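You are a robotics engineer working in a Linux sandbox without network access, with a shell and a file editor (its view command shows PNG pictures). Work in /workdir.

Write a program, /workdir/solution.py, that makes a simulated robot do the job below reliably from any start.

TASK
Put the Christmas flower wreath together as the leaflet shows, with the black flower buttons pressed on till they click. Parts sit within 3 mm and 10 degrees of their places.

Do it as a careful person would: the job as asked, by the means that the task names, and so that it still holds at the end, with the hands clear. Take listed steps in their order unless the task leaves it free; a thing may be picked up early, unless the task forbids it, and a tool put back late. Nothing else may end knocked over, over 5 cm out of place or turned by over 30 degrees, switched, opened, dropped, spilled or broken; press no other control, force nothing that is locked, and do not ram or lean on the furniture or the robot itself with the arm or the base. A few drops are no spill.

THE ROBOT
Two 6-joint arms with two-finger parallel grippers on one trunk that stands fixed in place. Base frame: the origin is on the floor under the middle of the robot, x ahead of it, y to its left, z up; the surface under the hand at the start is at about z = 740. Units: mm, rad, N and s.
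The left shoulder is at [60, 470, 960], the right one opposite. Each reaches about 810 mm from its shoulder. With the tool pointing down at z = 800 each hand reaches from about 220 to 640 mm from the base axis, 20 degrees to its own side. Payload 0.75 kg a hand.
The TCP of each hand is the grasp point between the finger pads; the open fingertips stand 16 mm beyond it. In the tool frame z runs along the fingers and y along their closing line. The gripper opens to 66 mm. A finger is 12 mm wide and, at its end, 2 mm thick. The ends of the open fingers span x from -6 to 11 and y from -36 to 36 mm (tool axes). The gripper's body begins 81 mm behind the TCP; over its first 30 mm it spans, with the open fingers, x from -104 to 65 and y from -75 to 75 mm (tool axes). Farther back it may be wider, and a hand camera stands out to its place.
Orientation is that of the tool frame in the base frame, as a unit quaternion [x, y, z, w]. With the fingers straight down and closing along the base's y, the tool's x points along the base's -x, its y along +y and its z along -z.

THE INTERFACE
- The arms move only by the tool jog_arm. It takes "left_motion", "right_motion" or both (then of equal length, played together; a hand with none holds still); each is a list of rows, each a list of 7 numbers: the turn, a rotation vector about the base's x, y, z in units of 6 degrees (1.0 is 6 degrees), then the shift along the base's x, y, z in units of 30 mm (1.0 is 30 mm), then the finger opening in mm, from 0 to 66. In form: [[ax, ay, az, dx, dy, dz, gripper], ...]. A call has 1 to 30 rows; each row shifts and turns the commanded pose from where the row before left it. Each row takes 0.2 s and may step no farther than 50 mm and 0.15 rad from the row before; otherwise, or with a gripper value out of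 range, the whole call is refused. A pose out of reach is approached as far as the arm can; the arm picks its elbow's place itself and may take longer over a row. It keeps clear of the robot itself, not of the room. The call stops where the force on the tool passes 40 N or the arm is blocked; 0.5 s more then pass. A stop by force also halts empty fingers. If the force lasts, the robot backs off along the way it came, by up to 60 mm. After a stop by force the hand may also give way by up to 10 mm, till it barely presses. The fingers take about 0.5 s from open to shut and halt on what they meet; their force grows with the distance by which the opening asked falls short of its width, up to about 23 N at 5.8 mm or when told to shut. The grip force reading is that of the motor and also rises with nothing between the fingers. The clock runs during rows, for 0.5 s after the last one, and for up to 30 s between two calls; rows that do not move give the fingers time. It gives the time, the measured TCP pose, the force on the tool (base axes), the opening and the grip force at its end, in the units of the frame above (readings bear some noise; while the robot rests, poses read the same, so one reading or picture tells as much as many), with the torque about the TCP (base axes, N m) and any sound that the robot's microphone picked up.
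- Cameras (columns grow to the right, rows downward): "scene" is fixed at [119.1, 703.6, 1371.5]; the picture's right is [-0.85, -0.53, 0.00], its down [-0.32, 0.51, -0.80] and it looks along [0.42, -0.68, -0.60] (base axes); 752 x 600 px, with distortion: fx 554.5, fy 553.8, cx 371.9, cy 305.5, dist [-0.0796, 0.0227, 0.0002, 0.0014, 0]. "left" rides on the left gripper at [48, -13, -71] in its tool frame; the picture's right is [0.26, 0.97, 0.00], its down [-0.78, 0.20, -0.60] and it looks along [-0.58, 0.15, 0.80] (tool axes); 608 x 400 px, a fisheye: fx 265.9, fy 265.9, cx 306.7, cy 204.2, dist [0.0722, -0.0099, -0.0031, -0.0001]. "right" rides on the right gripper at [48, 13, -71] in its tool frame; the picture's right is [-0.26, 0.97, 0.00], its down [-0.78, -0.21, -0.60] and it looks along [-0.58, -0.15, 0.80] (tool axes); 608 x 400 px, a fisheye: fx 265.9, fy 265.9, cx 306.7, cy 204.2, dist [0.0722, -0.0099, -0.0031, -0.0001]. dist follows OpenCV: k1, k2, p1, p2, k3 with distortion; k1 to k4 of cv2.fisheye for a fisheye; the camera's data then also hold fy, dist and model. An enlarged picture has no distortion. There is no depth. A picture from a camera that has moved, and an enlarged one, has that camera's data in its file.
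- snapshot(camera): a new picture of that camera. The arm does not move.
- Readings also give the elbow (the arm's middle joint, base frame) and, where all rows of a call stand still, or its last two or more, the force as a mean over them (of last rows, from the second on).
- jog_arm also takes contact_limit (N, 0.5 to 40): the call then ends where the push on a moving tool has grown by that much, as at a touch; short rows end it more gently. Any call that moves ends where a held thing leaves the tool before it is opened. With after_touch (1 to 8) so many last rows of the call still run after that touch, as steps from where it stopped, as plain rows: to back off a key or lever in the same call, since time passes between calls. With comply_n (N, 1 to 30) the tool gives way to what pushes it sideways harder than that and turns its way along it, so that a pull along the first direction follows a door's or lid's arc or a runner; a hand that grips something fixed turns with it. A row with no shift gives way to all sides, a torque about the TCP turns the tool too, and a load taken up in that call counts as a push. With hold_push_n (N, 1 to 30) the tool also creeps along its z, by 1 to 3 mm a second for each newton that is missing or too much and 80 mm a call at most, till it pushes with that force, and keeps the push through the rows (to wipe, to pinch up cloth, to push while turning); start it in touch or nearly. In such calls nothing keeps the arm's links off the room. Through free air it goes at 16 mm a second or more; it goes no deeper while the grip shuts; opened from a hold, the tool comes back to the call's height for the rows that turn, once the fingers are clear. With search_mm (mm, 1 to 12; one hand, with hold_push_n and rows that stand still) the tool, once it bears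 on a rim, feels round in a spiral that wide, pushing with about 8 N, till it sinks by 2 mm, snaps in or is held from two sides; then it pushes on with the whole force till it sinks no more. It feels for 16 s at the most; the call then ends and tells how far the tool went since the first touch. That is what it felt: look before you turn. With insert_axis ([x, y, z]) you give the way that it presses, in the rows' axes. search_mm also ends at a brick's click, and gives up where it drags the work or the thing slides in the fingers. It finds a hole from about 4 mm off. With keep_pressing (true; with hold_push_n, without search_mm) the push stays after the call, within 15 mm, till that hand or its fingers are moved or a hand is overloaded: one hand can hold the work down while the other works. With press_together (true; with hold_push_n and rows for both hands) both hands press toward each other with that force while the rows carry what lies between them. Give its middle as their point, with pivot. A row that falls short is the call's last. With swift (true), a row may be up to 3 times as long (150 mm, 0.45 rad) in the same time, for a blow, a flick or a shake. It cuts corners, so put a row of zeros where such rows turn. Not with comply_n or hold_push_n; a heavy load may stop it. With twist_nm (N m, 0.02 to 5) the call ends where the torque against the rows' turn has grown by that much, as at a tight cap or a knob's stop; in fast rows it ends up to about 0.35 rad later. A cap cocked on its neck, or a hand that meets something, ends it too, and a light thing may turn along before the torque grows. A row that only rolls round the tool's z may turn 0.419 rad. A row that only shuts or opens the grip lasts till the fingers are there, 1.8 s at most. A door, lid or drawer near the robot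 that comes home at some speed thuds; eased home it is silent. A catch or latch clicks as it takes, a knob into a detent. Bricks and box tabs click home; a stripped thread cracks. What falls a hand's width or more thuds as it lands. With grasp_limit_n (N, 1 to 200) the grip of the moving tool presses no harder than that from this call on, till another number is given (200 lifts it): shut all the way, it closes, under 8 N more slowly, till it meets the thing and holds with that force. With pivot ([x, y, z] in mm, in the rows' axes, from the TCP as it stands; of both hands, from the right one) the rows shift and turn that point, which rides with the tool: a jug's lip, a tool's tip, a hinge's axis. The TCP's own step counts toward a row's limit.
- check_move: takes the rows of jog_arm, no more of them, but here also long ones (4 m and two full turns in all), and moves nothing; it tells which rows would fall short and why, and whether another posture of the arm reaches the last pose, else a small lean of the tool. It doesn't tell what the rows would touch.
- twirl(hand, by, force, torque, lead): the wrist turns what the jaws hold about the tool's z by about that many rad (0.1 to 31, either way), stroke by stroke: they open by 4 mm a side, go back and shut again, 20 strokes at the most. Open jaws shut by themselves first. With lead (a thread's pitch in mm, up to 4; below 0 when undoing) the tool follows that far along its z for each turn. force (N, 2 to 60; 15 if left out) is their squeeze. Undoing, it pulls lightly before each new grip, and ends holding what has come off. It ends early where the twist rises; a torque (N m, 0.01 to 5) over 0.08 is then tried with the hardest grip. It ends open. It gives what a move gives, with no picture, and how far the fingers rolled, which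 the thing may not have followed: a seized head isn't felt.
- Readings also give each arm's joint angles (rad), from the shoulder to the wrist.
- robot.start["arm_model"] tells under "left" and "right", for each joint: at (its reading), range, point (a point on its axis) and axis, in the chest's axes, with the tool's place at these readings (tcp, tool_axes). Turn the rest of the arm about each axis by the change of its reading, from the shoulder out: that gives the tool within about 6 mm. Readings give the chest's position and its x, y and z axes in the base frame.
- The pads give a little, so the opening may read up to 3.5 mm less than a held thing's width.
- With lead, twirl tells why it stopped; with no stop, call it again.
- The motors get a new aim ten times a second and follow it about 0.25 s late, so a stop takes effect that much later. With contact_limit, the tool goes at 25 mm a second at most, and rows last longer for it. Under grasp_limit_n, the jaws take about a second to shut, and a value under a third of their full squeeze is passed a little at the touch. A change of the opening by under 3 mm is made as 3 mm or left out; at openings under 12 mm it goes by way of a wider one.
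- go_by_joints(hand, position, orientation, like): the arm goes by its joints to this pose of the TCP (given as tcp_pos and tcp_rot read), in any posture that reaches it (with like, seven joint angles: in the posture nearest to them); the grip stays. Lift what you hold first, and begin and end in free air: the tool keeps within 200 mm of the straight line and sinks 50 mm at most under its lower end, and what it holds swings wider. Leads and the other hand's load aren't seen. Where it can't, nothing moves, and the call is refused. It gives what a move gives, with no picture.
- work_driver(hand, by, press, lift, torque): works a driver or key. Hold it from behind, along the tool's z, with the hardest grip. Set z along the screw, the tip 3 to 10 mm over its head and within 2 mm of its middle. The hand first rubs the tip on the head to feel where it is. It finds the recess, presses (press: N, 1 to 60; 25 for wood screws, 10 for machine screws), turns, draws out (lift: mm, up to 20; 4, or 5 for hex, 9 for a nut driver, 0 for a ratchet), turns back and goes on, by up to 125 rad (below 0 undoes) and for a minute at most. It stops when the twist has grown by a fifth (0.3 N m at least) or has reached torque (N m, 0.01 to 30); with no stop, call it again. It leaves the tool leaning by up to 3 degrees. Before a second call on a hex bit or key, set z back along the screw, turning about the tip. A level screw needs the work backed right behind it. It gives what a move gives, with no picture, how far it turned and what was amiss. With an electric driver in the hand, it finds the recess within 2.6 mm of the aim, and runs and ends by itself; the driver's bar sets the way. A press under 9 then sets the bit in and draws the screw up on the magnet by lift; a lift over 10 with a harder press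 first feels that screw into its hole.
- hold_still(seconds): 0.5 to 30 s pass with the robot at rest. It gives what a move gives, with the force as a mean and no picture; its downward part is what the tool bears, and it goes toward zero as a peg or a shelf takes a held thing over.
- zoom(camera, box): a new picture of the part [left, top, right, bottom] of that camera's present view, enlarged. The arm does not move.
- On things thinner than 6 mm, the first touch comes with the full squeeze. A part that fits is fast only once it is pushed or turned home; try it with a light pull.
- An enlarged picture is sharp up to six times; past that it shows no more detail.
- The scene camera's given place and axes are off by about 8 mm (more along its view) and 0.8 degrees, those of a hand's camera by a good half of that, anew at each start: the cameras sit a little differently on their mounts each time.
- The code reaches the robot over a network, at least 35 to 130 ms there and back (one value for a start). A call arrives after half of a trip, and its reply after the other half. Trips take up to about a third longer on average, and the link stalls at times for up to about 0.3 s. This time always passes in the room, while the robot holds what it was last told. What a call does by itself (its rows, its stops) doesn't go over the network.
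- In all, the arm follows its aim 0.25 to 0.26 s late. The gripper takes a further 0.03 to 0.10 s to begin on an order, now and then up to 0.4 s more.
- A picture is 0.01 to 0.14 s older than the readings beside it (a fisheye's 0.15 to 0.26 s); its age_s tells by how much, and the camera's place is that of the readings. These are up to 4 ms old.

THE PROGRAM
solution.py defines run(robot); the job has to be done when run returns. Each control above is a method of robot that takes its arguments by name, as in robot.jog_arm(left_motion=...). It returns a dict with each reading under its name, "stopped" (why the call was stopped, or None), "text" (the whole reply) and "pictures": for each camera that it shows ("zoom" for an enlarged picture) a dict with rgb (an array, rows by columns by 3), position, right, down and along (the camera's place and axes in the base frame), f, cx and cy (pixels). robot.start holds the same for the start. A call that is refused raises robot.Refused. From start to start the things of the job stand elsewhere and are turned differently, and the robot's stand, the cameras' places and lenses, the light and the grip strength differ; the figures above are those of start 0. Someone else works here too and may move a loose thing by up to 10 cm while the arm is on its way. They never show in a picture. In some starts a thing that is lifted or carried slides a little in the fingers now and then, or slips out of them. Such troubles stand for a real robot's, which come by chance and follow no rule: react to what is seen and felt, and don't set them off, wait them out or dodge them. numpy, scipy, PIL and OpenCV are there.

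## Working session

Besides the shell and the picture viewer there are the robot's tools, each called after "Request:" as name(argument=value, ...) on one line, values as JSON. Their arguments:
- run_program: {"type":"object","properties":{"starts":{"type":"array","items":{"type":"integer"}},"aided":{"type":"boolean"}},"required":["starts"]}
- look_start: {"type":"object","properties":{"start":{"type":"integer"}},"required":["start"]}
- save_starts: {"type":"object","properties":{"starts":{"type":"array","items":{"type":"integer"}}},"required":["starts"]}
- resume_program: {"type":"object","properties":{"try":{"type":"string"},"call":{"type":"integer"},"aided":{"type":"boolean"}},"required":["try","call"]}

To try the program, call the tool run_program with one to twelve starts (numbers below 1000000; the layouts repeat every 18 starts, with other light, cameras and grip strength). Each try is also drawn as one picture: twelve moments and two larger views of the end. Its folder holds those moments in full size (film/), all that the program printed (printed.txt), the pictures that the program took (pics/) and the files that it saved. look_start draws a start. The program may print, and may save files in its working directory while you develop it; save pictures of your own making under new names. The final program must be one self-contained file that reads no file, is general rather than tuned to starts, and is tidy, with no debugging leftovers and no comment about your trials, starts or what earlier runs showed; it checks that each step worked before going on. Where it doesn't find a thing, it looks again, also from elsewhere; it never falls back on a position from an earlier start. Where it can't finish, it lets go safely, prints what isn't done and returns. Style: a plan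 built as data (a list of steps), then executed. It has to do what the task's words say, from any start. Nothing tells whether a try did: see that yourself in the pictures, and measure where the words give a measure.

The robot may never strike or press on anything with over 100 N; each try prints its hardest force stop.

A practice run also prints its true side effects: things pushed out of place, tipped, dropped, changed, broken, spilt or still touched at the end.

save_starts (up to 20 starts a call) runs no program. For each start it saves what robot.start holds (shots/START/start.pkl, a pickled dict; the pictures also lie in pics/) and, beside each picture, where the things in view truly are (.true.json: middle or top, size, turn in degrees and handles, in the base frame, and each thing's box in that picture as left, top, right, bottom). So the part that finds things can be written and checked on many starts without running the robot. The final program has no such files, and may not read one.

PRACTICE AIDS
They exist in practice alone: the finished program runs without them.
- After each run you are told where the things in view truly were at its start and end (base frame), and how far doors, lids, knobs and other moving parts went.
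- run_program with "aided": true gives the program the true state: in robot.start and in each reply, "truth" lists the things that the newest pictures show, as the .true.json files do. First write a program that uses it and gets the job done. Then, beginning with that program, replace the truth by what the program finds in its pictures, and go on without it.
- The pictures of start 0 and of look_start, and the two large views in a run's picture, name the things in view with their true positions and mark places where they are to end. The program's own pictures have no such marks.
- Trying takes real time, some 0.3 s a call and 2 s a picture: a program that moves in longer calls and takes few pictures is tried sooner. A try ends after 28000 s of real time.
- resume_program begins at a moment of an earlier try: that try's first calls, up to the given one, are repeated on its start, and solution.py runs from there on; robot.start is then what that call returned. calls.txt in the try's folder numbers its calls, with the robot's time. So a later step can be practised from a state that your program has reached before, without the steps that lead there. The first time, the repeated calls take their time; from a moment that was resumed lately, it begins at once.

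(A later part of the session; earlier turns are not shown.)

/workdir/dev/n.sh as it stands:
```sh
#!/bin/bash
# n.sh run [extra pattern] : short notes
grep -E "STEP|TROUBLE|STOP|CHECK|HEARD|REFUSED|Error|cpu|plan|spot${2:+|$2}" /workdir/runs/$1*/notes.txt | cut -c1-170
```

Request:
run_program(starts=[101,102,103,104,105,106])

```text
start 101: the program ran to its end; ended at 601 s after 318 calls; force stops 0; side effects: none; picture: runs/029_start101/film.png
truly, at the start (base frame, mm): wreath ring middle [438.0, 83.0, 759.0], turned -92.0 degrees; wooden leaf pair middle [323.0, 537.0, 760.0], turned -175.0 degrees; pink wooden flower middle [498.0, 489.0, 760.0], turned 95.0 degrees; holly collar middle [359.0, -138.0, 761.0], turned 120.0 degrees; wooden leaf pair middle [329.0, 473.0, 760.0], turned -175.0 degrees; orange wooden flower middle [416.0, 546.0, 760.0], turned 120.0 degrees; holly collar middle [358.0, -238.0, 761.0], turned 120.0 degrees; red battery candle middle [534.0, -161.0, 794.0], turned 90.0 degrees; wooden leaf pair middle [334.0, 409.0, 760.0], turned -175.0 degrees; teal wooden flower middle [427.0, 418.0, 760.0], turned 145.0 degrees; holly collar middle [449.0, -139.0, 761.0], turned 120.0 degrees; red battery candle middle [533.0, -217.0, 794.0], turned 90.0 degrees; wooden leaf pair middle [340.0, 346.0, 760.0], turned -175.0 degrees; yellow wooden flower middle [508.0, 360.0, 760.0], turned 170.0 degrees; holly collar middle [448.0, -239.0, 761.0], turned 120.0 degrees; red battery candle middle [533.0, -273.0, 794.0], turned 90.0 degrees
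truly, at the end (base frame, mm): wreath ring middle [428.0, 146.0, 759.0], turned 151.0 degrees; wooden leaf pair middle [507.0, 89.0, 758.0], turned 19.0 degrees; pink wooden flower middle [492.0, 497.0, 761.0], turned 107.0 degrees; holly collar middle [359.0, -138.0, 761.0], turned 120.0 degrees; red battery candle middle [534.0, -105.0, 794.0], turned 90.0 degrees; wooden leaf pair middle [471.0, 220.0, 758.0], turned -71.0 degrees; orange wooden flower middle [338.0, 184.0, 766.0], turned 151.0 degrees; holly collar middle [358.0, -238.0, 761.0], turned 120.0 degrees; red battery candle middle [534.0, -161.0, 794.0], turned 90.0 degrees; wooden leaf pair middle [339.0, 184.0, 758.0], turned -159.0 degrees; teal wooden flower middle [424.0, 420.0, 760.0], turned 145.0 degrees; holly collar middle [449.0, -139.0, 761.0], turned 120.0 degrees; red battery candle middle [533.0, -217.0, 794.0], turned 90.0 degrees; wooden leaf pair middle [376.0, 52.0, 758.0], turned 112.0 degrees; yellow wooden flower middle [505.0, 362.0, 760.0], turned 170.0 degrees; holly collar middle [448.0, -239.0, 761.0], turned 120.0 degrees
Stopped, because the flower is not where it was.
Not mounted: pink flower
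Not mounted: teal flower
Not mounted: yellow flower
Not mounted: a button
Not mounted: a button
Not mounted: a button
Not mounted: a button
Not mounted: a collar
Not mounted: a collar
Not mounted: a collar
Not mounted: a collar
Not mounted: a candle
Not mounted: a candle
Not mounted: a candle
Not mounted: a candle

start 102: the program ran to its end; ended at 483 s after 296 calls; force stops 0; side effects: none; picture: runs/029_start102/film.png
truly, at the start (base frame, mm): wreath ring middle [540.0, -39.0, 759.0], turned 84.0 degrees; wooden leaf pair middle [432.0, 373.0, 760.0], turned 175.0 degrees; pink wooden flower middle [595.0, 295.0, 760.0], turned 85.0 degrees; holly collar middle [373.0, -304.0, 761.0], turned 127.0 degrees; red battery candle middle [543.0, -250.0, 794.0], turned 97.0 degrees; wooden leaf pair middle [426.0, 309.0, 760.0], turned 175.0 degrees; orange wooden flower middle [525.0, 366.0, 760.0], turned 110.0 degrees; holly collar middle [385.0, -403.0, 761.0], turned 127.0 degrees; red battery candle middle [549.0, -305.0, 794.0], turned 97.0 degrees; wooden leaf pair middle [420.0, 245.0, 760.0], turned 175.0 degrees; teal wooden flower middle [512.0, 238.0, 760.0], turned 135.0 degrees; holly collar middle [462.0, -293.0, 761.0], turned 127.0 degrees; red battery candle middle [556.0, -361.0, 794.0], turned 97.0 degrees; wooden leaf pair middle [414.0, 182.0, 760.0], turned 175.0 degrees; yellow wooden flower middle [581.0, 166.0, 760.0], turned 160.0 degrees; holly collar middle [474.0, -393.0, 761.0], turned 127.0 degrees
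truly, at the end (base frame, mm): wreath ring middle [456.0, 1.0, 759.0], turned -74.0 degrees; wooden leaf pair middle [560.0, 30.0, 758.0], turned -114.0 degrees; pink wooden flower middle [373.0, -21.0, 766.0], turned 125.0 degrees; holly collar middle [373.0, -304.0, 761.0], turned 127.0 degrees; red battery candle middle [543.0, -250.0, 794.0], turned 97.0 degrees; wooden leaf pair middle [493.0, -90.0, 758.0], turned -24.0 degrees; orange wooden flower middle [524.0, 365.0, 760.0], turned 110.0 degrees; holly collar middle [385.0, -403.0, 761.0], turned 127.0 degrees; red battery candle middle [549.0, -305.0, 794.0], turned 97.0 degrees; wooden leaf pair middle [441.0, 97.0, 758.0], turned 155.0 degrees; teal wooden flower middle [512.0, 238.0, 760.0], turned 135.0 degrees; holly collar middle [462.0, -293.0, 761.0], turned 127.0 degrees; red battery candle middle [556.0, -361.0, 794.0], turned 97.0 degrees; wooden leaf pair middle [373.0, -23.0, 758.0], turned -113.0 degrees; yellow wooden flower middle [581.0, 166.0, 760.0], turned 160.0 degrees; holly collar middle [474.0, -393.0, 761.0], turned 127.0 degrees
Stopped, because the flower is out of reach.
Not mounted: orange flower
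Not mounted: teal flower
Not mounted: yellow flower
Not mounted: a button
Not mounted: a button
Not mounted: a button
Not mounted: a button
Not mounted: a collar
Not mounted: a collar
Not mounted: a collar
Not mounted: a collar
Not mounted: a candle
Not mounted: a candle
Not mounted: a candle
Not mounted: a candle

start 103: the program ran to its end; ended at 758 s after 363 calls; force stops 0; side effects: none; picture: runs/029_start103/film.png
truly, at the start (base frame, mm): wreath ring middle [426.0, -63.0, 759.0], turned -93.0 degrees; wooden leaf pair middle [314.0, 375.0, 760.0], turned 174.0 degrees; pink wooden flower middle [477.0, 295.0, 760.0], turned 84.0 degrees; holly collar middle [306.0, -292.0, 761.0], turned 119.0 degrees; red battery candle middle [482.0, -260.0, 794.0], turned 89.0 degrees; wooden leaf pair middle [308.0, 311.0, 760.0], turned 174.0 degrees; orange wooden flower middle [407.0, 367.0, 760.0], turned 109.0 degrees; holly collar middle [305.0, -392.0, 761.0], turned 119.0 degrees; red battery candle middle [481.0, -316.0, 794.0], turned 89.0 degrees; wooden leaf pair middle [301.0, 247.0, 760.0], turned 174.0 degrees; teal wooden flower middle [393.0, 239.0, 760.0], turned 134.0 degrees; holly collar middle [396.0, -293.0, 761.0], turned 119.0 degrees; red battery candle middle [481.0, -372.0, 794.0], turned 89.0 degrees; wooden leaf pair middle [295.0, 184.0, 760.0], turned 174.0 degrees; yellow wooden flower middle [462.0, 167.0, 760.0], turned 159.0 degrees; holly collar middle [395.0, -393.0, 761.0], turned 119.0 degrees
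truly, at the end (base frame, mm): wreath ring middle [325.0, -22.0, 759.0], turned -14.0 degrees; wooden leaf pair middle [352.0, 82.0, 758.0], turned 126.0 degrees; pink wooden flower middle [493.0, 287.0, 760.0], turned 84.0 degrees; holly collar middle [306.0, -292.0, 761.0], turned 119.0 degrees; wooden leaf pair middle [309.0, 325.0, 756.0], turned 174.0 degrees; orange wooden flower middle [424.0, 359.0, 760.0], turned 109.0 degrees; holly collar middle [305.0, -392.0, 761.0], turned 119.0 degrees; wooden leaf pair middle [317.0, 241.0, 760.0], turned 173.0 degrees; teal wooden flower middle [409.0, 231.0, 760.0], turned 134.0 degrees; holly collar middle [396.0, -293.0, 761.0], turned 119.0 degrees; red battery candle middle [481.0, -372.0, 794.0], turned 89.0 degrees; wooden leaf pair middle [310.0, 178.0, 760.0], turned 174.0 degrees; yellow wooden flower middle [477.0, 158.0, 760.0], turned 159.0 degrees; holly collar middle [395.0, -393.0, 761.0], turned 119.0 degrees; red battery candle middle [480.0, -428.0, 794.0], turned 89.0 degrees; flower button middle [417.0, 294.0, 763.0], turned 84.0 degrees
Stopped, because what looked like a leaf pair is none.
Not mounted: a leaf pair
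Not mounted: a leaf pair
Not mounted: a leaf pair
Not mounted: pink flower
Not mounted: orange flower
Not mounted: teal flower
Not mounted: yellow flower
Not mounted: a button
Not mounted: a button
Not mounted: a button
Not mounted: a button
Not mounted: a collar
Not mounted: a collar
Not mounted: a collar
Not mounted: a collar
Not mounted: a candle
Not mounted: a candle
Not mounted: a candle
Not mounted: a candle

start 104: the program ran to its end; ended at 798 s after 513 calls; force stops 2, the hardest at 40 N; side effects: wr button1 on the floor; picture: runs/029_start104/film.png
truly, at the start (base frame, mm): wreath ring middle [513.0, 59.0, 759.0], turned 178.0 degrees; wooden leaf pair middle [341.0, 486.0, 760.0], turned -179.0 degrees; pink wooden flower middle [512.0, 427.0, 760.0], turned 91.0 degrees; holly collar middle [313.0, -178.0, 761.0], turned 117.0 degrees; red battery candle middle [489.0, -152.0, 794.0], turned 87.0 degrees; wooden leaf pair middle [342.0, 422.0, 760.0], turned -179.0 degrees; orange wooden flower middle [434.0, 489.0, 760.0], turned 116.0 degrees; holly collar middle [308.0, -278.0, 761.0], turned 117.0 degrees; red battery candle middle [487.0, -208.0, 794.0], turned 87.0 degrees; wooden leaf pair middle [344.0, 358.0, 760.0], turned -179.0 degrees; teal wooden flower middle [436.0, 361.0, 760.0], turned 141.0 degrees; holly collar middle [403.0, -182.0, 761.0], turned 117.0 degrees; red battery candle middle [484.0, -264.0, 794.0], turned 87.0 degrees; wooden leaf pair middle [345.0, 294.0, 760.0], turned -179.0 degrees; yellow wooden flower middle [513.0, 298.0, 760.0], turned 166.0 degrees; holly collar middle [398.0, -282.0, 761.0], turned 117.0 degrees
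truly, at the end (base frame, mm): wreath ring middle [511.0, 104.0, 759.0], turned -7.0 degrees; wooden leaf pair middle [608.0, 103.0, 758.0], turned -137.0 degrees; pink wooden flower middle [499.0, 18.0, 766.0], turned -169.0 degrees; holly collar middle [313.0, -178.0, 761.0], turned 117.0 degrees; red battery candle middle [489.0, -152.0, 794.0], turned 87.0 degrees; wooden leaf pair middle [501.0, 18.0, 758.0], turned -44.0 degrees; orange wooden flower middle [607.0, 104.0, 766.0], turned 137.0 degrees; holly collar middle [308.0, -278.0, 761.0], turned 117.0 degrees; red battery candle middle [487.0, -208.0, 794.0], turned 87.0 degrees; wooden leaf pair middle [416.0, 126.0, 758.0], turned -136.0 degrees; teal wooden flower middle [524.0, 212.0, 766.0], turned 85.0 degrees; holly collar middle [403.0, -182.0, 761.0], turned 117.0 degrees; red battery candle middle [484.0, -264.0, 794.0], turned 87.0 degrees; wooden leaf pair middle [524.0, 211.0, 758.0], turned 133.0 degrees; yellow wooden flower middle [415.0, 125.0, 766.0], turned -115.0 degrees; holly collar middle [398.0, -282.0, 761.0], turned 117.0 degrees
Stopped, because the hand was stopped on its way down.
Not mounted: a button
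Not mounted: a button
Not mounted: a collar
Not mounted: a collar
Not mounted: a collar
Not mounted: a collar
Not mounted: a candle
Not mounted: a candle
Not mounted: a candle
Not mounted: a candle

start 105: the program ran to its end; ended at 453 s after 268 calls; force stops 1, the hardest at 42 N; side effects: none; picture: runs/029_start105/film.png
truly, at the start (base frame, mm): wreath ring middle [438.0, 117.0, 759.0], turned -177.0 degrees; wooden leaf pair middle [358.0, 517.0, 760.0], turned -178.0 degrees; pink wooden flower middle [530.0, 461.0, 760.0], turned 92.0 degrees; holly collar middle [358.0, -123.0, 761.0], turned 109.0 degrees; red battery candle middle [537.0, -122.0, 794.0], turned 79.0 degrees; wooden leaf pair middle [361.0, 453.0, 760.0], turned -178.0 degrees; orange wooden flower middle [451.0, 522.0, 760.0], turned 117.0 degrees; holly collar middle [340.0, -221.0, 761.0], turned 109.0 degrees; red battery candle middle [526.0, -177.0, 794.0], turned 79.0 degrees; wooden leaf pair middle [363.0, 389.0, 760.0], turned -178.0 degrees; teal wooden flower middle [456.0, 394.0, 760.0], turned 142.0 degrees; holly collar middle [447.0, -140.0, 761.0], turned 109.0 degrees; red battery candle middle [516.0, -232.0, 794.0], turned 79.0 degrees; wooden leaf pair middle [365.0, 325.0, 760.0], turned -178.0 degrees; yellow wooden flower middle [534.0, 332.0, 760.0], turned 167.0 degrees; holly collar middle [428.0, -238.0, 761.0], turned 109.0 degrees
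truly, at the end (base frame, mm): wreath ring middle [436.0, 151.0, 759.0], turned 64.0 degrees; wooden leaf pair middle [359.0, 472.0, 752.0], turned 177.0 degrees; pink wooden flower middle [531.0, 458.0, 760.0], turned 92.0 degrees; holly collar middle [358.0, -123.0, 761.0], turned 109.0 degrees; wooden leaf pair middle [513.0, 113.0, 758.0], turned 23.0 degrees; orange wooden flower middle [452.0, 518.0, 760.0], turned 117.0 degrees; holly collar middle [340.0, -221.0, 761.0], turned 109.0 degrees; red battery candle middle [526.0, -177.0, 794.0], turned 79.0 degrees; wooden leaf pair middle [469.0, 243.0, 758.0], turned -66.0 degrees; teal wooden flower middle [456.0, 390.0, 760.0], turned 142.0 degrees; holly collar middle [447.0, -140.0, 761.0], turned 109.0 degrees; red battery candle middle [516.0, -232.0, 794.0], turned 79.0 degrees; wooden leaf pair middle [338.0, 198.0, 758.0], turned -156.0 degrees; yellow wooden flower middle [535.0, 329.0, 760.0], turned 167.0 degrees; holly collar middle [428.0, -238.0, 761.0], turned 109.0 degrees; red battery candle middle [505.0, -287.0, 794.0], turned 79.0 degrees
Stopped, because the hand was stopped on its way down.
Not mounted: a leaf pair
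Not mounted: pink flower
Not mounted: orange flower
Not mounted: teal flower
Not mounted: yellow flower
Not mounted: a button
Not mounted: a button
Not mounted: a button
Not mounted: a button
Not mounted: a collar
Not mounted: a collar
Not mounted: a collar
Not mounted: a collar
Not mounted: a candle
Not mounted: a candle
Not mounted: a candle
Not mounted: a candle

start 106: the program ran to its end; ended at 476 s after 268 calls; force stops 0; side effects: none; picture: runs/029_start106/film.png
truly, at the start (base frame, mm): wreath ring middle [459.0, 76.0, 759.0], turned 84.0 degrees; wooden leaf pair middle [400.0, 476.0, 760.0], turned -180.0 degrees; pink wooden flower middle [570.0, 414.0, 760.0], turned 90.0 degrees; holly collar middle [371.0, -191.0, 761.0], turned 121.0 degrees; red battery candle middle [545.0, -154.0, 794.0], turned 91.0 degrees; wooden leaf pair middle [400.0, 412.0, 760.0], turned -180.0 degrees; orange wooden flower middle [493.0, 477.0, 760.0], turned 115.0 degrees; holly collar middle [373.0, -291.0, 761.0], turned 121.0 degrees; red battery candle middle [546.0, -210.0, 794.0], turned 91.0 degrees; wooden leaf pair middle [400.0, 348.0, 760.0], turned -180.0 degrees; teal wooden flower middle [493.0, 349.0, 760.0], turned 140.0 degrees; holly collar middle [461.0, -190.0, 761.0], turned 121.0 degrees; red battery candle middle [547.0, -266.0, 794.0], turned 91.0 degrees; wooden leaf pair middle [400.0, 284.0, 760.0], turned -180.0 degrees; yellow wooden flower middle [568.0, 284.0, 760.0], turned 165.0 degrees; holly collar middle [463.0, -290.0, 761.0], turned 121.0 degrees
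truly, at the end (base frame, mm): wreath ring middle [448.0, 91.0, 759.0], turned 92.0 degrees; wooden leaf pair middle [340.0, 87.0, 758.0], turned 52.0 degrees; pink wooden flower middle [570.0, 414.0, 760.0], turned 90.0 degrees; holly collar middle [371.0, -191.0, 761.0], turned 121.0 degrees; red battery candle middle [545.0, -154.0, 794.0], turned 91.0 degrees; wooden leaf pair middle [399.0, 404.0, 759.0], turned 174.0 degrees; orange wooden flower middle [494.0, 479.0, 760.0], turned 115.0 degrees; holly collar middle [373.0, -291.0, 761.0], turned 121.0 degrees; red battery candle middle [546.0, -210.0, 794.0], turned 91.0 degrees; wooden leaf pair middle [398.0, 340.0, 759.0], turned 174.0 degrees; teal wooden flower middle [492.0, 350.0, 760.0], turned 140.0 degrees; holly collar middle [461.0, -190.0, 761.0], turned 121.0 degrees; red battery candle middle [547.0, -266.0, 794.0], turned 91.0 degrees; wooden leaf pair middle [399.0, 286.0, 760.0], turned 180.0 degrees; yellow wooden flower middle [568.0, 285.0, 760.0], turned 165.0 degrees; holly collar middle [463.0, -290.0, 761.0], turned 121.0 degrees
Stopped, because the leaf pair is not where it was.
Not mounted: a leaf pair
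Not mounted: a leaf pair
Not mounted: a leaf pair
Not mounted: pink flower
Not mounted: orange flower
Not mounted: teal flower
Not mounted: yellow flower
Not mounted: a button
Not mounted: a button
Not mounted: a button
Not mounted: a button
Not mounted: a collar
Not mounted: a collar
Not mounted: a collar
Not mounted: a collar
Not mounted: a candle
Not mounted: a candle
Not mounted: a candle
Not mounted: a candle
```

```bash
cd /workdir; for s in 101 102 106; do echo == $s; dev/n.sh 029_start$s 'slid\?'; done
```

```text
== 101
[32 50] STEP leaf pair None [97.5  0.   0.   0.   0.  50. ]
[51 84] CHECK leaf pair [-0.06  0.21 -0.18  0.61  0.25  1.08] 0.71
[51 84] STEP leaf pair None [ -0.  -97.5   0.    0.    0.  -40. ]
[68 114] CHECK leaf pair [ 0.16 -0.15  0.8  -0.22 -0.22  0.8 ] 0.68
[76 126] plan -33.81 0 7 1897 -28.97 left [ 25.72 -55.23  -2.09]
[93 150] plan -39.18 2 7 0 inf None 0
[93 150] STEP leaf pair None [  0.   97.5   0.    0.    0.  140. ]
[112 179] CHECK leaf pair [-0.28 -0.12  0.94 -0.55 -0.49  0.57] 0.67
[112 179] STEP leaf pair None [ -97.5    0.     0.     0.     0.  -130. ]
[133 214] CHECK leaf pair [-0.21  0.08  0.25  0.27  0.44  1.14] 0.70
[133 214] STEP flower orange [ 0.  97.5  8.   0.   0.  90. ]
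[154 254] CHECK flower [ 0.52 -0.2   0.62 -0.13 -0.61  0.76] 0.91
[154 254] STEP flower pink [97.5  0.   8.   0.   0.   0. ]
[227 424] TROUBLE the flower does not go on
[238 451] STEP flower pink [97.5  0.   8.   0.   0.   0. ]
[289 542] slid? 0.09 0.21
[289 542] TROUBLE the flower is not in the hand
[297 562] STEP flower pink [97.5  0.   8.   0.   0.   0. ]
[299 568] TROUBLE the flower is not where it was
[303 575] STEP flower pink [97.5  0.   8.   0.   0.   0. ]
[315 594] TROUBLE the flower is not where it was
[318 601] cpu 19.27
== 102
[42 72] plan -25.93 0 7 748 -20.34 right [-85.04  38.36   0.  ]
[59 108] plan -34.21 2 7 0 inf None 0
[59 108] STEP leaf pair None [ -97.5    0.     0.     0.     0.  -130. ]
[77 141] CHECK leaf pair [-0.29  0.03  0.09  0.4   0.42  0.57] 0.77
[77 141] STEP leaf pair None [  0.   97.5   0.    0.    0.  140. ]
[95 172] CHECK leaf pair [ 0.26 -0.27  0.38 -0.14 -0.21  0.57] 0.78
[103 184] plan -16.69 0 7 630 -9.36 left [ 1.08 -7.93 -1.05]
[116 202] plan -19.16 0 7 166 -13.44 left [ 3.43  7.23 -1.31]
[131 222] plan -22.18 1 7 0 inf None 0
[131 222] STEP leaf pair None [ -0.  -97.5   0.    0.    0.  -40. ]
[147 249] CHECK leaf pair [-0.1  -0.26  0.66  0.08 -0.4   0.68] 0.74
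[155 261] plan -14.77 0 7 63 -6.89 left [-11.74  10.87  -0.79]
[166 278] plan -16.97 0 6.71 56 -12.61 left [ 8.23 -7.77 -0.79]
[180 297] plan -20.95 1 7 0 inf None 0
[180 297] STEP leaf pair None [97.5  0.   0.   0.   0.  50. ]
[203 339] CHECK leaf pair [ 0.32 -0.26  0.42 -0.32 -0.11  0.58] 0.75
[203 339] STEP flower pink [97.5  0.   8.   0.   0.   0. ]
[223 372] CHECK flower [ 0.53 -0.25  0.54  0.08 -0.47  0.97] 0.93
[231 384] plan -13.32 0 7 79 -5.57 left [-5.61 -5.71  0.52]
[244 403] plan -7.32 0 7 78 -9.12 left [7.7  2.17 0.52]
[257 419] plan -18.52 1 7 0 inf None 0
[257 419] STEP flower yellow [ -0.  -97.5   8.    0.    0.  -90. ]
[263 430] TROUBLE the flower is out of reach
[267 435] STEP flower yellow [ -0.  -97.5   8.    0.    0.  -90. ]
[273 445] TROUBLE the flower is out of reach
[277 450] STEP flower yellow [ -0.  -97.5   8.    0.    0.  -90. ]
[283 460] TROUBLE the flower is out of reach
[287 465] STEP flower yellow [ -0.  -97.5   8.    0.    0.  -90. ]
[293 475] TROUBLE the flower is out of reach
[296 482] cpu 25.84
== 106
[32 49] STEP leaf pair None [ -97.5    0.     0.     0.     0.  -130. ]
[51 83] CHECK leaf pair [0.51 0.36 0.18 0.29 0.57 0.33] 0.67
[51 83] STEP leaf pair None [  0.   97.5   0.    0.    0.  140. ]
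[119 207] TROUBLE the leaf pair does not go on
[126 221] STEP leaf pair None [  0.   97.5   0.    0.    0.  140. ]
[174 299] TROUBLE the leaf pair does not go on
[185 324] STEP leaf pair None [  0.   97.5   0.    0.    0.  140. ]
[233 412] slid? 0.53 0.64
[252 443] TROUBLE the leaf pair does not go on
[263 466] STEP leaf pair None [  0.   97.5   0.    0.    0.  140. ]
[265 470] TROUBLE the leaf pair is not where it was
[268 476] cpu 11.57
```

```bash
cd /workdir && for s in 103 104 105; do echo == $s; dev/n.sh 029_start$s 'slid\?' | grep -v plan | cut -c1-140; done
```

```text
== 103
[74 114] STEP leaf pair None [ -97.5    0.     0.     0.     0.  -130. ]
[92 144] CHECK leaf pair [ 0.46 -0.24  0.59  0.08 -0.09  1.27] 0.72
[92 144] STEP leaf pair None [ -0.  -97.5   0.    0.    0.  -40. ]
[175 326] TROUBLE the leaf pair does not go on
[186 352] STEP leaf pair None [ -0.  -97.5   0.    0.    0.  -40. ]
[252 499] TROUBLE the leaf pair does not go on
[260 517] STEP leaf pair None [ -0.  -97.5   0.    0.    0.  -40. ]
[307 618] slid? 0.43 0.65
[346 716] slid? 0.24 0.67
[347 721] TROUBLE the leaf pair does not go on
[358 748] STEP leaf pair None [ -0.  -97.5   0.    0.    0.  -40. ]
[360 752] TROUBLE what looked like a leaf pair is none
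[363 758] cpu 24.48
== 104
[32 50] STEP leaf pair None [  0.   97.5   0.    0.    0.  140. ]
[52 88] CHECK leaf pair [-0.25  0.27 -0.05  0.44  0.19 -0.04] 0.71
[75 120] STEP leaf pair None [97.5  0.   0.   0.   0.  50. ]
[98 160] CHECK leaf pair [-0.23  0.24  0.7  -0.44 -0.29 -0.3 ] 0.75
[98 160] STEP leaf pair None [ -0.  -97.5   0.    0.    0.  -40. ]
[115 186] CHECK leaf pair [ 0.09 -0.31  0.7  -0.19 -0.28 -0.29] 0.71
[151 235] STEP leaf pair None [ -97.5    0.     0.     0.     0.  -130. ]
[171 269] CHECK leaf pair [-0.42  0.19  0.57 -0.33 -0.35 -0.26] 0.75
[171 269] STEP flower yellow [ -0.  -97.5   8.    0.    0.  -90. ]
[194 306] CHECK flower [-0.43  0.17  0.36 -0.02  0.13 -0.54] 0.92
[194 306] STEP flower teal [-97.5   0.    8.    0.    0.  180. ]
[212 337] slid? 0.58 0.93
[253 409] CHECK flower [-0.26  0.03  0.51  0.2  -0.09  0.13] 0.91
[293 460] STEP flower pink [97.5  0.   8.   0.   0.   0. ]
[316 501] CHECK flower [-0.38 -0.19  0.45  0.07 -0.26 -0.  ] 0.94
[316 501] STEP flower orange [ 0.  97.5  8.   0.   0.  90. ]
[333 529] CHECK flower [-0.25  0.52  0.31  0.02  0.6  -0.35] 0.93
[333 529] STEP button None [97.5  0.  16.   0.   0.   0. ]
[355 566] HEARD snap
[362 570] CHECK button [ 0.37 -0.17  0.61 -0.33 -0.26 -0.  ] 0.80
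[362 570] STEP button None [ 0.  97.5 16.   0.   0.  90. ]
[380 600] HEARD snap
[387 604] CHECK button [-0.4  -0.07 -0.03  0.16  0.66 -0.  ] 0.72
[430 666] STEP button None [ -0.  -97.5  16.    0.    0.  -90. ]
[450 693] slid? 0.28 0.51
[458 708] slid? 0.52 0.62
[459 710] STOP jog_arm stopped in row 5 (left hand): the force on the tool passed its limit at 40 N (the readings are from after the stop); 
[459 710] TROUBLE the hand was stopped on its way down
[468 728] STOP jog_arm stopped in row 8 (left hand): the force on the tool passed its limit at 40 N (the readings are from after the stop); 
[468 728] TROUBLE in put_back the hand was stopped on its way down
[469 729] STOP jog_arm stopped in row 1 (left hand): the force on the tool changed by as much as was asked; the commanded pose now lies on t
[475 737] STEP button None [ -0.  -97.5  16.    0.    0.  -90. ]
[477 741] TROUBLE the button is not where it was
[481 747] STEP button None [ -0.  -97.5  16.    0.    0.  -90. ]
[486 754] TROUBLE what looked like a button is none
[490 760] STEP button None [ -0.  -97.5  16.    0.    0.  -90. ]
[508 789] STOP jog_arm stopped in row 3 (left hand): the held thing left the tool; the commanded pose is now the measured one []
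[508 789] TROUBLE the hand was stopped on its way down
[509 790] HEARD thud, thud
[513 798] cpu 31.77
== 105
[34 54] STEP leaf pair None [97.5  0.   0.   0.   0.  50. ]
[50 84] slid? 0.46 0.73
[93 162] TROUBLE the leaf pair does not go on
[104 188] STEP leaf pair None [97.5  0.   0.   0.   0.  50. ]
[127 228] CHECK leaf pair [ 0.69  0.32  0.77 -0.15 -0.13 -0.15] 0.78
[127 228] STEP leaf pair None [  0.   97.5   0.    0.    0.  140. ]
[129 232] TROUBLE the leaf pair is not where it was
[133 240] STEP leaf pair None [  0.   97.5   0.    0.    0.  140. ]
[152 271] CHECK leaf pair [ 0.1  -0.25 -0.04  0.6   0.52  0.06] 0.72
[177 306] STEP leaf pair None [ -97.5    0.     0.     0.     0.  -130. ]
[220 373] TROUBLE the leaf pair does not go on
[228 388] STEP leaf pair None [ -97.5    0.     0.     0.     0.  -130. ]
[245 414] CHECK leaf pair [ 0.77 -0.38  0.99 -0.09 -0.34  0.25] 0.67
[245 414] STEP leaf pair None [ -0.  -97.5   0.    0.    0.  -40. ]
[263 445] STOP jog_arm stopped in row 9 (left hand): the force on the tool passed its limit at 42 N (the readings are from after the stop); 
[263 445] TROUBLE the hand was stopped on its way down
[268 453] cpu 17.67
```

```bash
cd /workdir && sed -n '/^\[51 83\] STEP/,/^\[119 /p' runs/029_start106/notes.txt | grep -v "pose cost" | cut -c1-125 | head -75
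```

```text
[51 83] STEP leaf pair None [  0.   97.5   0.    0.    0.  140. ]
[53 88] found leaf pair None [400.6  410.72 756.86  -0.12  -0.09   1.67] 0.70
[53 88] see [400.6  410.72 756.84  -0.38  -0.17   1.66] 0.71 [0.26 0.16 0.65 0.02 0.01 0.  ]
[54 91] land [-0.06  0.67  0.21  4.04  7.69 -0.82] [ 0.3   0.09  2.11  3.18 -5.53  0.37]
[55 91] at grip [-0.46 -0.51  0.  ] [-0.54 -0.36  0.3 ] 0.74
[56 93] gap 19.60
[59 98] held [ 0.22  0.18 -0.07  0.5  -0.23  0.35] 0.65 gap 19.60
[59 98] ring [451.71  72.35 754.68  -0.07   0.02  -3.91] q 0.78 235 marks 86 144 [0.1  0.13 0.14 0.17 0.2  0.16]
[60 100] land [ 0.5  -0.26  0.39  0.89  6.59  1.95] [ 0.5  -0.01  2.27  3.54 -2.9   1.14]
[61 100] held [ 0.15  0.17  0.09  0.28 -0.03  0.49] 0.75 gap 19.60
[61 100] ring [451.37  72.5  754.07  -0.08  -0.01  -3.91] q 0.75 245 marks 112 193 [0.08 0.11 0.11 0.14 0.18 0.12]
[61 100] misfit [ 0.8  -0.03 27.6 ] [0.32 0.58 0.23]
[62 103] land [-0.87  0.18  0.06  0.94  1.69  1.66] [ 0.15  0.06  2.29  3.91 -2.22  1.81]
[63 106] land [-1.59  1.32 -1.42 -0.59  7.49  1.69] [-0.48  0.59  1.72  3.67  0.77  2.48]
[64 108] land [ 0.15  0.93  0.74  1.98 -2.15 -0.22] [-0.42  0.96  2.02  4.47 -0.09  2.4 ]
[65 111] land [ 0.23 -0.81 -0.75 -2.91  0.69 -0.26] [-0.33  0.64  1.72  3.3   0.19  2.29]
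[66 113] land [ 0.32 -0.14  0.15  3.45  0.3  -2.78] [-0.2   0.58  1.78  4.68  0.31  1.18]
[67 113] held [0.14 0.17 0.09 0.32 0.01 0.49] 0.79 gap 19.60
[67 113] ring [450.99  72.63 753.94  -0.03  -0.05  -4.02] q 0.76 251 marks 116 192 [0.08 0.12 0.11 0.14 0.17 0.11]
[67 113] misfit [ 0.54 -0.04 27.14] [ 0.22 -0.06 -0.05]
[69 116] held [ 0.17  0.19  0.01  0.37 -0.01  0.39] 0.69 gap 19.60
[69 116] ring [451.58  72.3  753.89  -0.02   0.    -3.92] q 0.76 210 marks 85 145 [0.09 0.13 0.1  0.11 0.17 0.13]
[69 116] misfit [-0.63  0.45  1.54] [ 0.12 -0.18 -0.13]
[71 120] land [-0.6  -0.83 -0.92 -9.19 -1.02  2.02] [-0.44  0.25  1.42  1.01 -0.1   1.99]
[72 123] land [-0.92  0.07 -1.91 -0.92 -0.87  0.28] [-0.81  0.28  0.65  0.64 -0.45  2.1 ]
[73 125] land [-2.29  0.59  0.03  2.83  8.4   0.41] [-1.73  0.51  0.67  1.77  2.91  2.26]
[74 128] land [-0.55 -0.33  0.91  0.01  3.53 -1.52] [-1.95  0.38  1.03  1.78  4.32  1.66]
[75 130] land [ 1.13 -0.14  1.18  2.57 -6.13 -1.57] [-1.5   0.32  1.5   2.81  1.87  1.03]
[76 130] held [0.12 0.15 0.15 0.21 0.01 0.52] 0.78 gap 19.60
[76 130] ring [451.02  72.74 753.97  -0.04  -0.07  -3.86] q 0.76 244 marks 109 185 [0.08 0.12 0.12 0.15 0.18 0.12]
[76 130] misfit [ 1.88  0.12 28.24] [-0.17 -0.17 -0.03]
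[77 133] land [ 0.88 -0.22  1.05 -1.46 -0.28 -1.32] [-1.14  0.24  1.92  2.22  1.76  0.5 ]
[78 136] land [-0.26 -0.23  0.54 -1.58 -0.33  5.74] [-1.25  0.14  2.14  1.59  1.63  2.8 ]
[79 136] held [0.12 0.16 0.13 0.08 0.11 0.57] 0.76 gap 19.60
[79 136] ring [451.18  72.92 754.09  -0.08   0.09  -3.8 ] q 0.76 248 marks 115 192 [0.08 0.11 0.11 0.14 0.17 0.11]
[79 136] misfit [-0.16 -0.44 27.41] [-0.05  0.06  0.32]
[81 138] held [0.13 0.17 0.09 0.12 0.04 0.51] 0.71 gap 19.60
[81 138] ring [451.14  72.66 754.18  -0.06   0.14  -3.75] q 0.75 206 marks 85 144 [0.09 0.13 0.11 0.11 0.17 0.13]
[81 138] misfit [-0.69 -0.1   2.1 ] [-0.2  -0.13  0.23]
[83 142] land [0.5  0.04 0.09 2.79 0.98 1.32] [-1.05  0.16  2.17  2.71  2.02  3.32]
[84 142] held [ 0.13  0.14  0.14  0.13 -0.05  0.53] 0.79 gap 19.60
[84 142] ring [450.75  73.1  753.99  -0.03   0.02  -3.59] q 0.77 250 marks 116 192 [0.08 0.11 0.11 0.14 0.18 0.12]
[84 142] misfit [ 1.29  0.22 27.13] [ 0.09 -0.04 -0.08]
[85 145] land [-1.51  0.18 -0.06 -1.28  3.86 -1.3 ] [-1.65  0.23  2.15  2.19  3.56  2.8 ]
[86 148] land [ 0.49 -0.02  0.92 -1.66 -2.46 -1.37] [-1.46  0.22  2.51  1.53  2.58  2.26]
[87 148] held [ 0.13  0.15  0.12  0.23 -0.09  0.51] 0.76 gap 19.60
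[87 148] ring [450.7   73.45 754.16  -0.07   0.09  -3.54] q 0.75 243 marks 111 188 [0.08 0.12 0.12 0.14 0.18 0.12]
[87 148] misfit [ 0.83 -0.12 27.72] [-0.07 -0.23 -0.15]
[88 150] land [ 0.05  0.61  0.04 -0.12  1.89  1.81] [-1.43  0.47  2.53  1.48  3.34  2.98]
[89 153] land [-0.31 -0.68  0.14  0.4  -0.04  1.8 ] [-1.56  0.19  2.59  1.64  3.32  3.7 ]
[90 156] land [ 0.68 -0.64 -0.26  2.35  0.5  -0.03] [-1.29 -0.06  2.48  2.58  3.52  3.69]
[91 158] land [ 0.76  0.23  0.63 -1.47 -0.52 -2.69] [-0.98  0.03  2.73  1.99  3.31  2.61]
[92 161] land [ 0.18  0.85  0.    0.55 -8.26 -0.13] [-0.91  0.37  2.74  2.21  0.01  2.56]
[93 161] held [ 0.13  0.14  0.13  0.41 -0.06  0.47] 0.77 gap 19.60
[93 161] ring [450.96  73.25 753.8   -0.02  -0.04  -3.53] q 0.77 251 marks 116 194 [0.08 0.11 0.11 0.14 0.18 0.12]
[93 161] misfit [-0.24  0.84 27.16] [-0.16 -0.38 -0.05]
[95 163] held [ 0.18  0.17  0.06  0.52 -0.14  0.4 ] 0.69 gap 19.60
[95 163] ring [450.7   73.52 754.01  -0.04  -0.01  -3.39] q 0.76 214 marks 85 150 [0.09 0.13 0.1  0.12 0.16 0.12]
[95 163] misfit [-0.61  0.52  2.18] [-0.28 -0.45 -0.14]
[97 167] land [-0.59 -0.56  1.08  1.67  1.03  0.08] [-1.15  0.14  3.17  2.88  0.43  2.59]
[98 170] land [ 0.29  0.07  0.88 -0.26  0.51  0.06] [-1.03  0.17  3.52  2.78  0.63  2.61]
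[99 170] held [ 0.16  0.17  0.11  0.58 -0.17  0.47] 0.75 gap 19.60
[99 170] ring [450.29  74.33 753.9   -0.01   0.01  -2.93] q 0.76 244 marks 110 186 [0.08 0.12 0.11 0.15 0.18 0.12]
[99 170] misfit [ 1.71  0.32 27.9 ] [ 0.   -0.04 -0.38]
[100 173] land [-0.7   0.59  0.21  1.47  4.02 -2.17] [-1.31  0.41  3.6   3.37  2.24  1.74]
[101 175] land [-0.15 -0.28 -2.72 -3.29 -1.46  1.45] [-1.37  0.3   2.52  2.05  1.65  2.32]
[102 178] land [-1.6   0.27 -0.41 -3.82  0.47  1.45] [-2.01  0.4   2.35  0.52  1.84  2.9 ]
[103 180] land [ 0.22  0.36  0.99  3.08 -1.78 -2.93] [-1.92  0.55  2.75  1.75  1.13  1.73]
[104 180] held [ 0.14  0.15  0.15  0.45 -0.11  0.47] 0.75 gap 19.60
[104 180] ring [449.99  74.49 753.86   0.02   0.09  -2.99] q 0.76 248 marks 115 192 [0.08 0.11 0.11 0.14 0.18 0.12]
[104 180] misfit [ 0.4   0.38 27.94] [-0.01 -0.15 -0.11]
[106 183] held [ 0.2   0.19  0.06  0.51 -0.19  0.46] 0.66 gap 19.60
[106 183] ring [450.03  74.62 753.75  -0.06   0.02  -2.75] q 0.75 210 marks 86 148 [0.09 0.13 0.11 0.11 0.16 0.13]
[106 183] misfit [-0.66  0.56  2.02] [-0.16 -0.19 -0.22]
[108 187] land [-1.07 -0.84  0.28  3.52  2.55  0.66] [-2.35  0.21  2.86  3.16  2.15  2.  ]
```

```bash
cd /workdir && for s in 101 103 105; do echo == $s; grep -E "STEP|misfit|TROUB" runs/029_start$s/notes.txt | cut -c1-90 | awk '/TROUB/{print; exit} {print}' | tail -16; done
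```

```text
== 101
[154 254] STEP flower pink [97.5  0.   8.   0.   0.   0. ]
[166 276] misfit [-0.24 -0.39 18.97] [ 0.11 -0.06 -0.07]
[170 285] misfit [ -10.57 -101.64  219.25] [  -4.17    8.73 -155.42]
[175 299] misfit [ 1.12 -2.82 19.89] [-0.07 -0.21  1.8 ]
[181 312] misfit [ 0.26  0.52 18.59] [-0.27  0.1  -0.07]
[185 320] misfit [  -9.55 -100.63  220.32] [  -4.48    8.47 -155.83]
[189 332] misfit [ 1.39 -2.1  19.4 ] [-0.39 -0.33  1.81]
[195 345] misfit [ 0.48 -0.06 19.96] [ 0.24  0.07 -0.2 ]
[199 353] misfit [  -7.97 -103.01  220.73] [  -4.62    8.02 -156.45]
[203 365] misfit [ 2.23 -2.57 18.16] [-0.63 -0.2   1.74]
[206 370] misfit [-0.06  0.27 19.3 ] [-0.06 -0.13 -0.12]
[210 379] misfit [  -6.4  -102.73  218.9 ] [  -4.79    8.62 -156.47]
[217 398] misfit [ 2.72 -3.01 19.58] [-0.02  0.1   1.56]
[221 406] misfit [ 0.36  0.27 19.01] [ 0.15  0.01 -0.15]
[225 415] misfit [  -6.76 -101.67  221.95] [  -5.46    8.85 -156.98]
[227 424] TROUBLE the flower does not go on
== 103
[110 180] misfit [ 0.37 -0.47 26.14] [0.72 0.58 0.09]
[114 186] misfit [ -4.26  74.52 218.91] [-1.93  0.99 79.15]
[121 206] misfit [ 0.43 -0.85 28.22] [-0.34 -0.09  1.87]
[127 219] misfit [-0.4  -2.7  25.69] [ 0.21 -0.07 -0.05]
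[133 232] misfit [ 0.17 -0.55 26.75] [-0.13  0.06 -0.02]
[137 238] misfit [ -3.69  73.85 216.65] [-1.74  0.38 79.43]
[144 257] misfit [ 1.2  -1.73 28.92] [0.37 0.03 2.  ]
[147 263] misfit [-0.29  0.08 27.86] [-0.01 -0.1   0.15]
[151 270] misfit [ -1.35  73.66 217.42] [-1.51  0.34 80.6 ]
[155 281] misfit [ 0.85  0.92 28.88] [-0.13 -0.2   1.7 ]
[157 284] misfit [ 0.05  0.01 27.85] [ 0.08 -0.13 -0.08]
[161 290] misfit [ -2.11  70.85 218.16] [-0.93 -0.38 81.94]
[165 302] misfit [ 0.98  0.47 27.85] [-0.02 -0.05  1.91]
[170 312] misfit [ 0.03 -0.04 27.42] [-0.09  0.14  0.02]
[174 319] misfit [  1.42  68.44 219.  ] [-0.78 -0.47 83.67]
[175 326] TROUBLE the leaf pair does not go on
== 105
[34 54] STEP leaf pair None [97.5  0.   0.   0.   0.  50. ]
[48 81] misfit [-0.05  0.19 27.18] [ 0.16 -0.22 -0.16]
[50 84] misfit [1.36 0.44 6.17] [ 4.19  6.45 -0.79]
[55 93] misfit [ 0.16 -1.82 27.38] [ 0.26 -0.37 -0.14]
[60 104] misfit [ 0.16  0.14 27.3 ] [ 0.35 -0.35 -0.11]
[62 106] misfit [0.83 0.55 5.43] [ 2.68  4.05 -0.65]
[68 118] misfit [ 0.67 -1.05 27.57] [ 0.29  0.29 -0.06]
[74 131] misfit [-0.16 -0.5  26.89] [-0.2  -0.12 -0.3 ]
[76 134] misfit [ 0.12 -0.04  1.99] [-0.52 -0.23 -0.4 ]
[79 138] misfit [ 0.53 -0.2  26.23] [ 0.12 -0.09 -0.12]
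[81 140] misfit [ 0.85 -0.15  5.95] [ 1.2   2.12 -0.06]
[86 150] misfit [ 1.03  0.39 27.05] [ 1.09  1.83 -0.19]
[90 158] misfit [-0.48 -0.61 26.97] [ 0.28 -0.09 -0.03]
[92 160] misfit [-0.54 -0.04  2.37] [-0.24  0.   -0.2 ]
[93 162] TROUBLE the leaf pair does not go on
```

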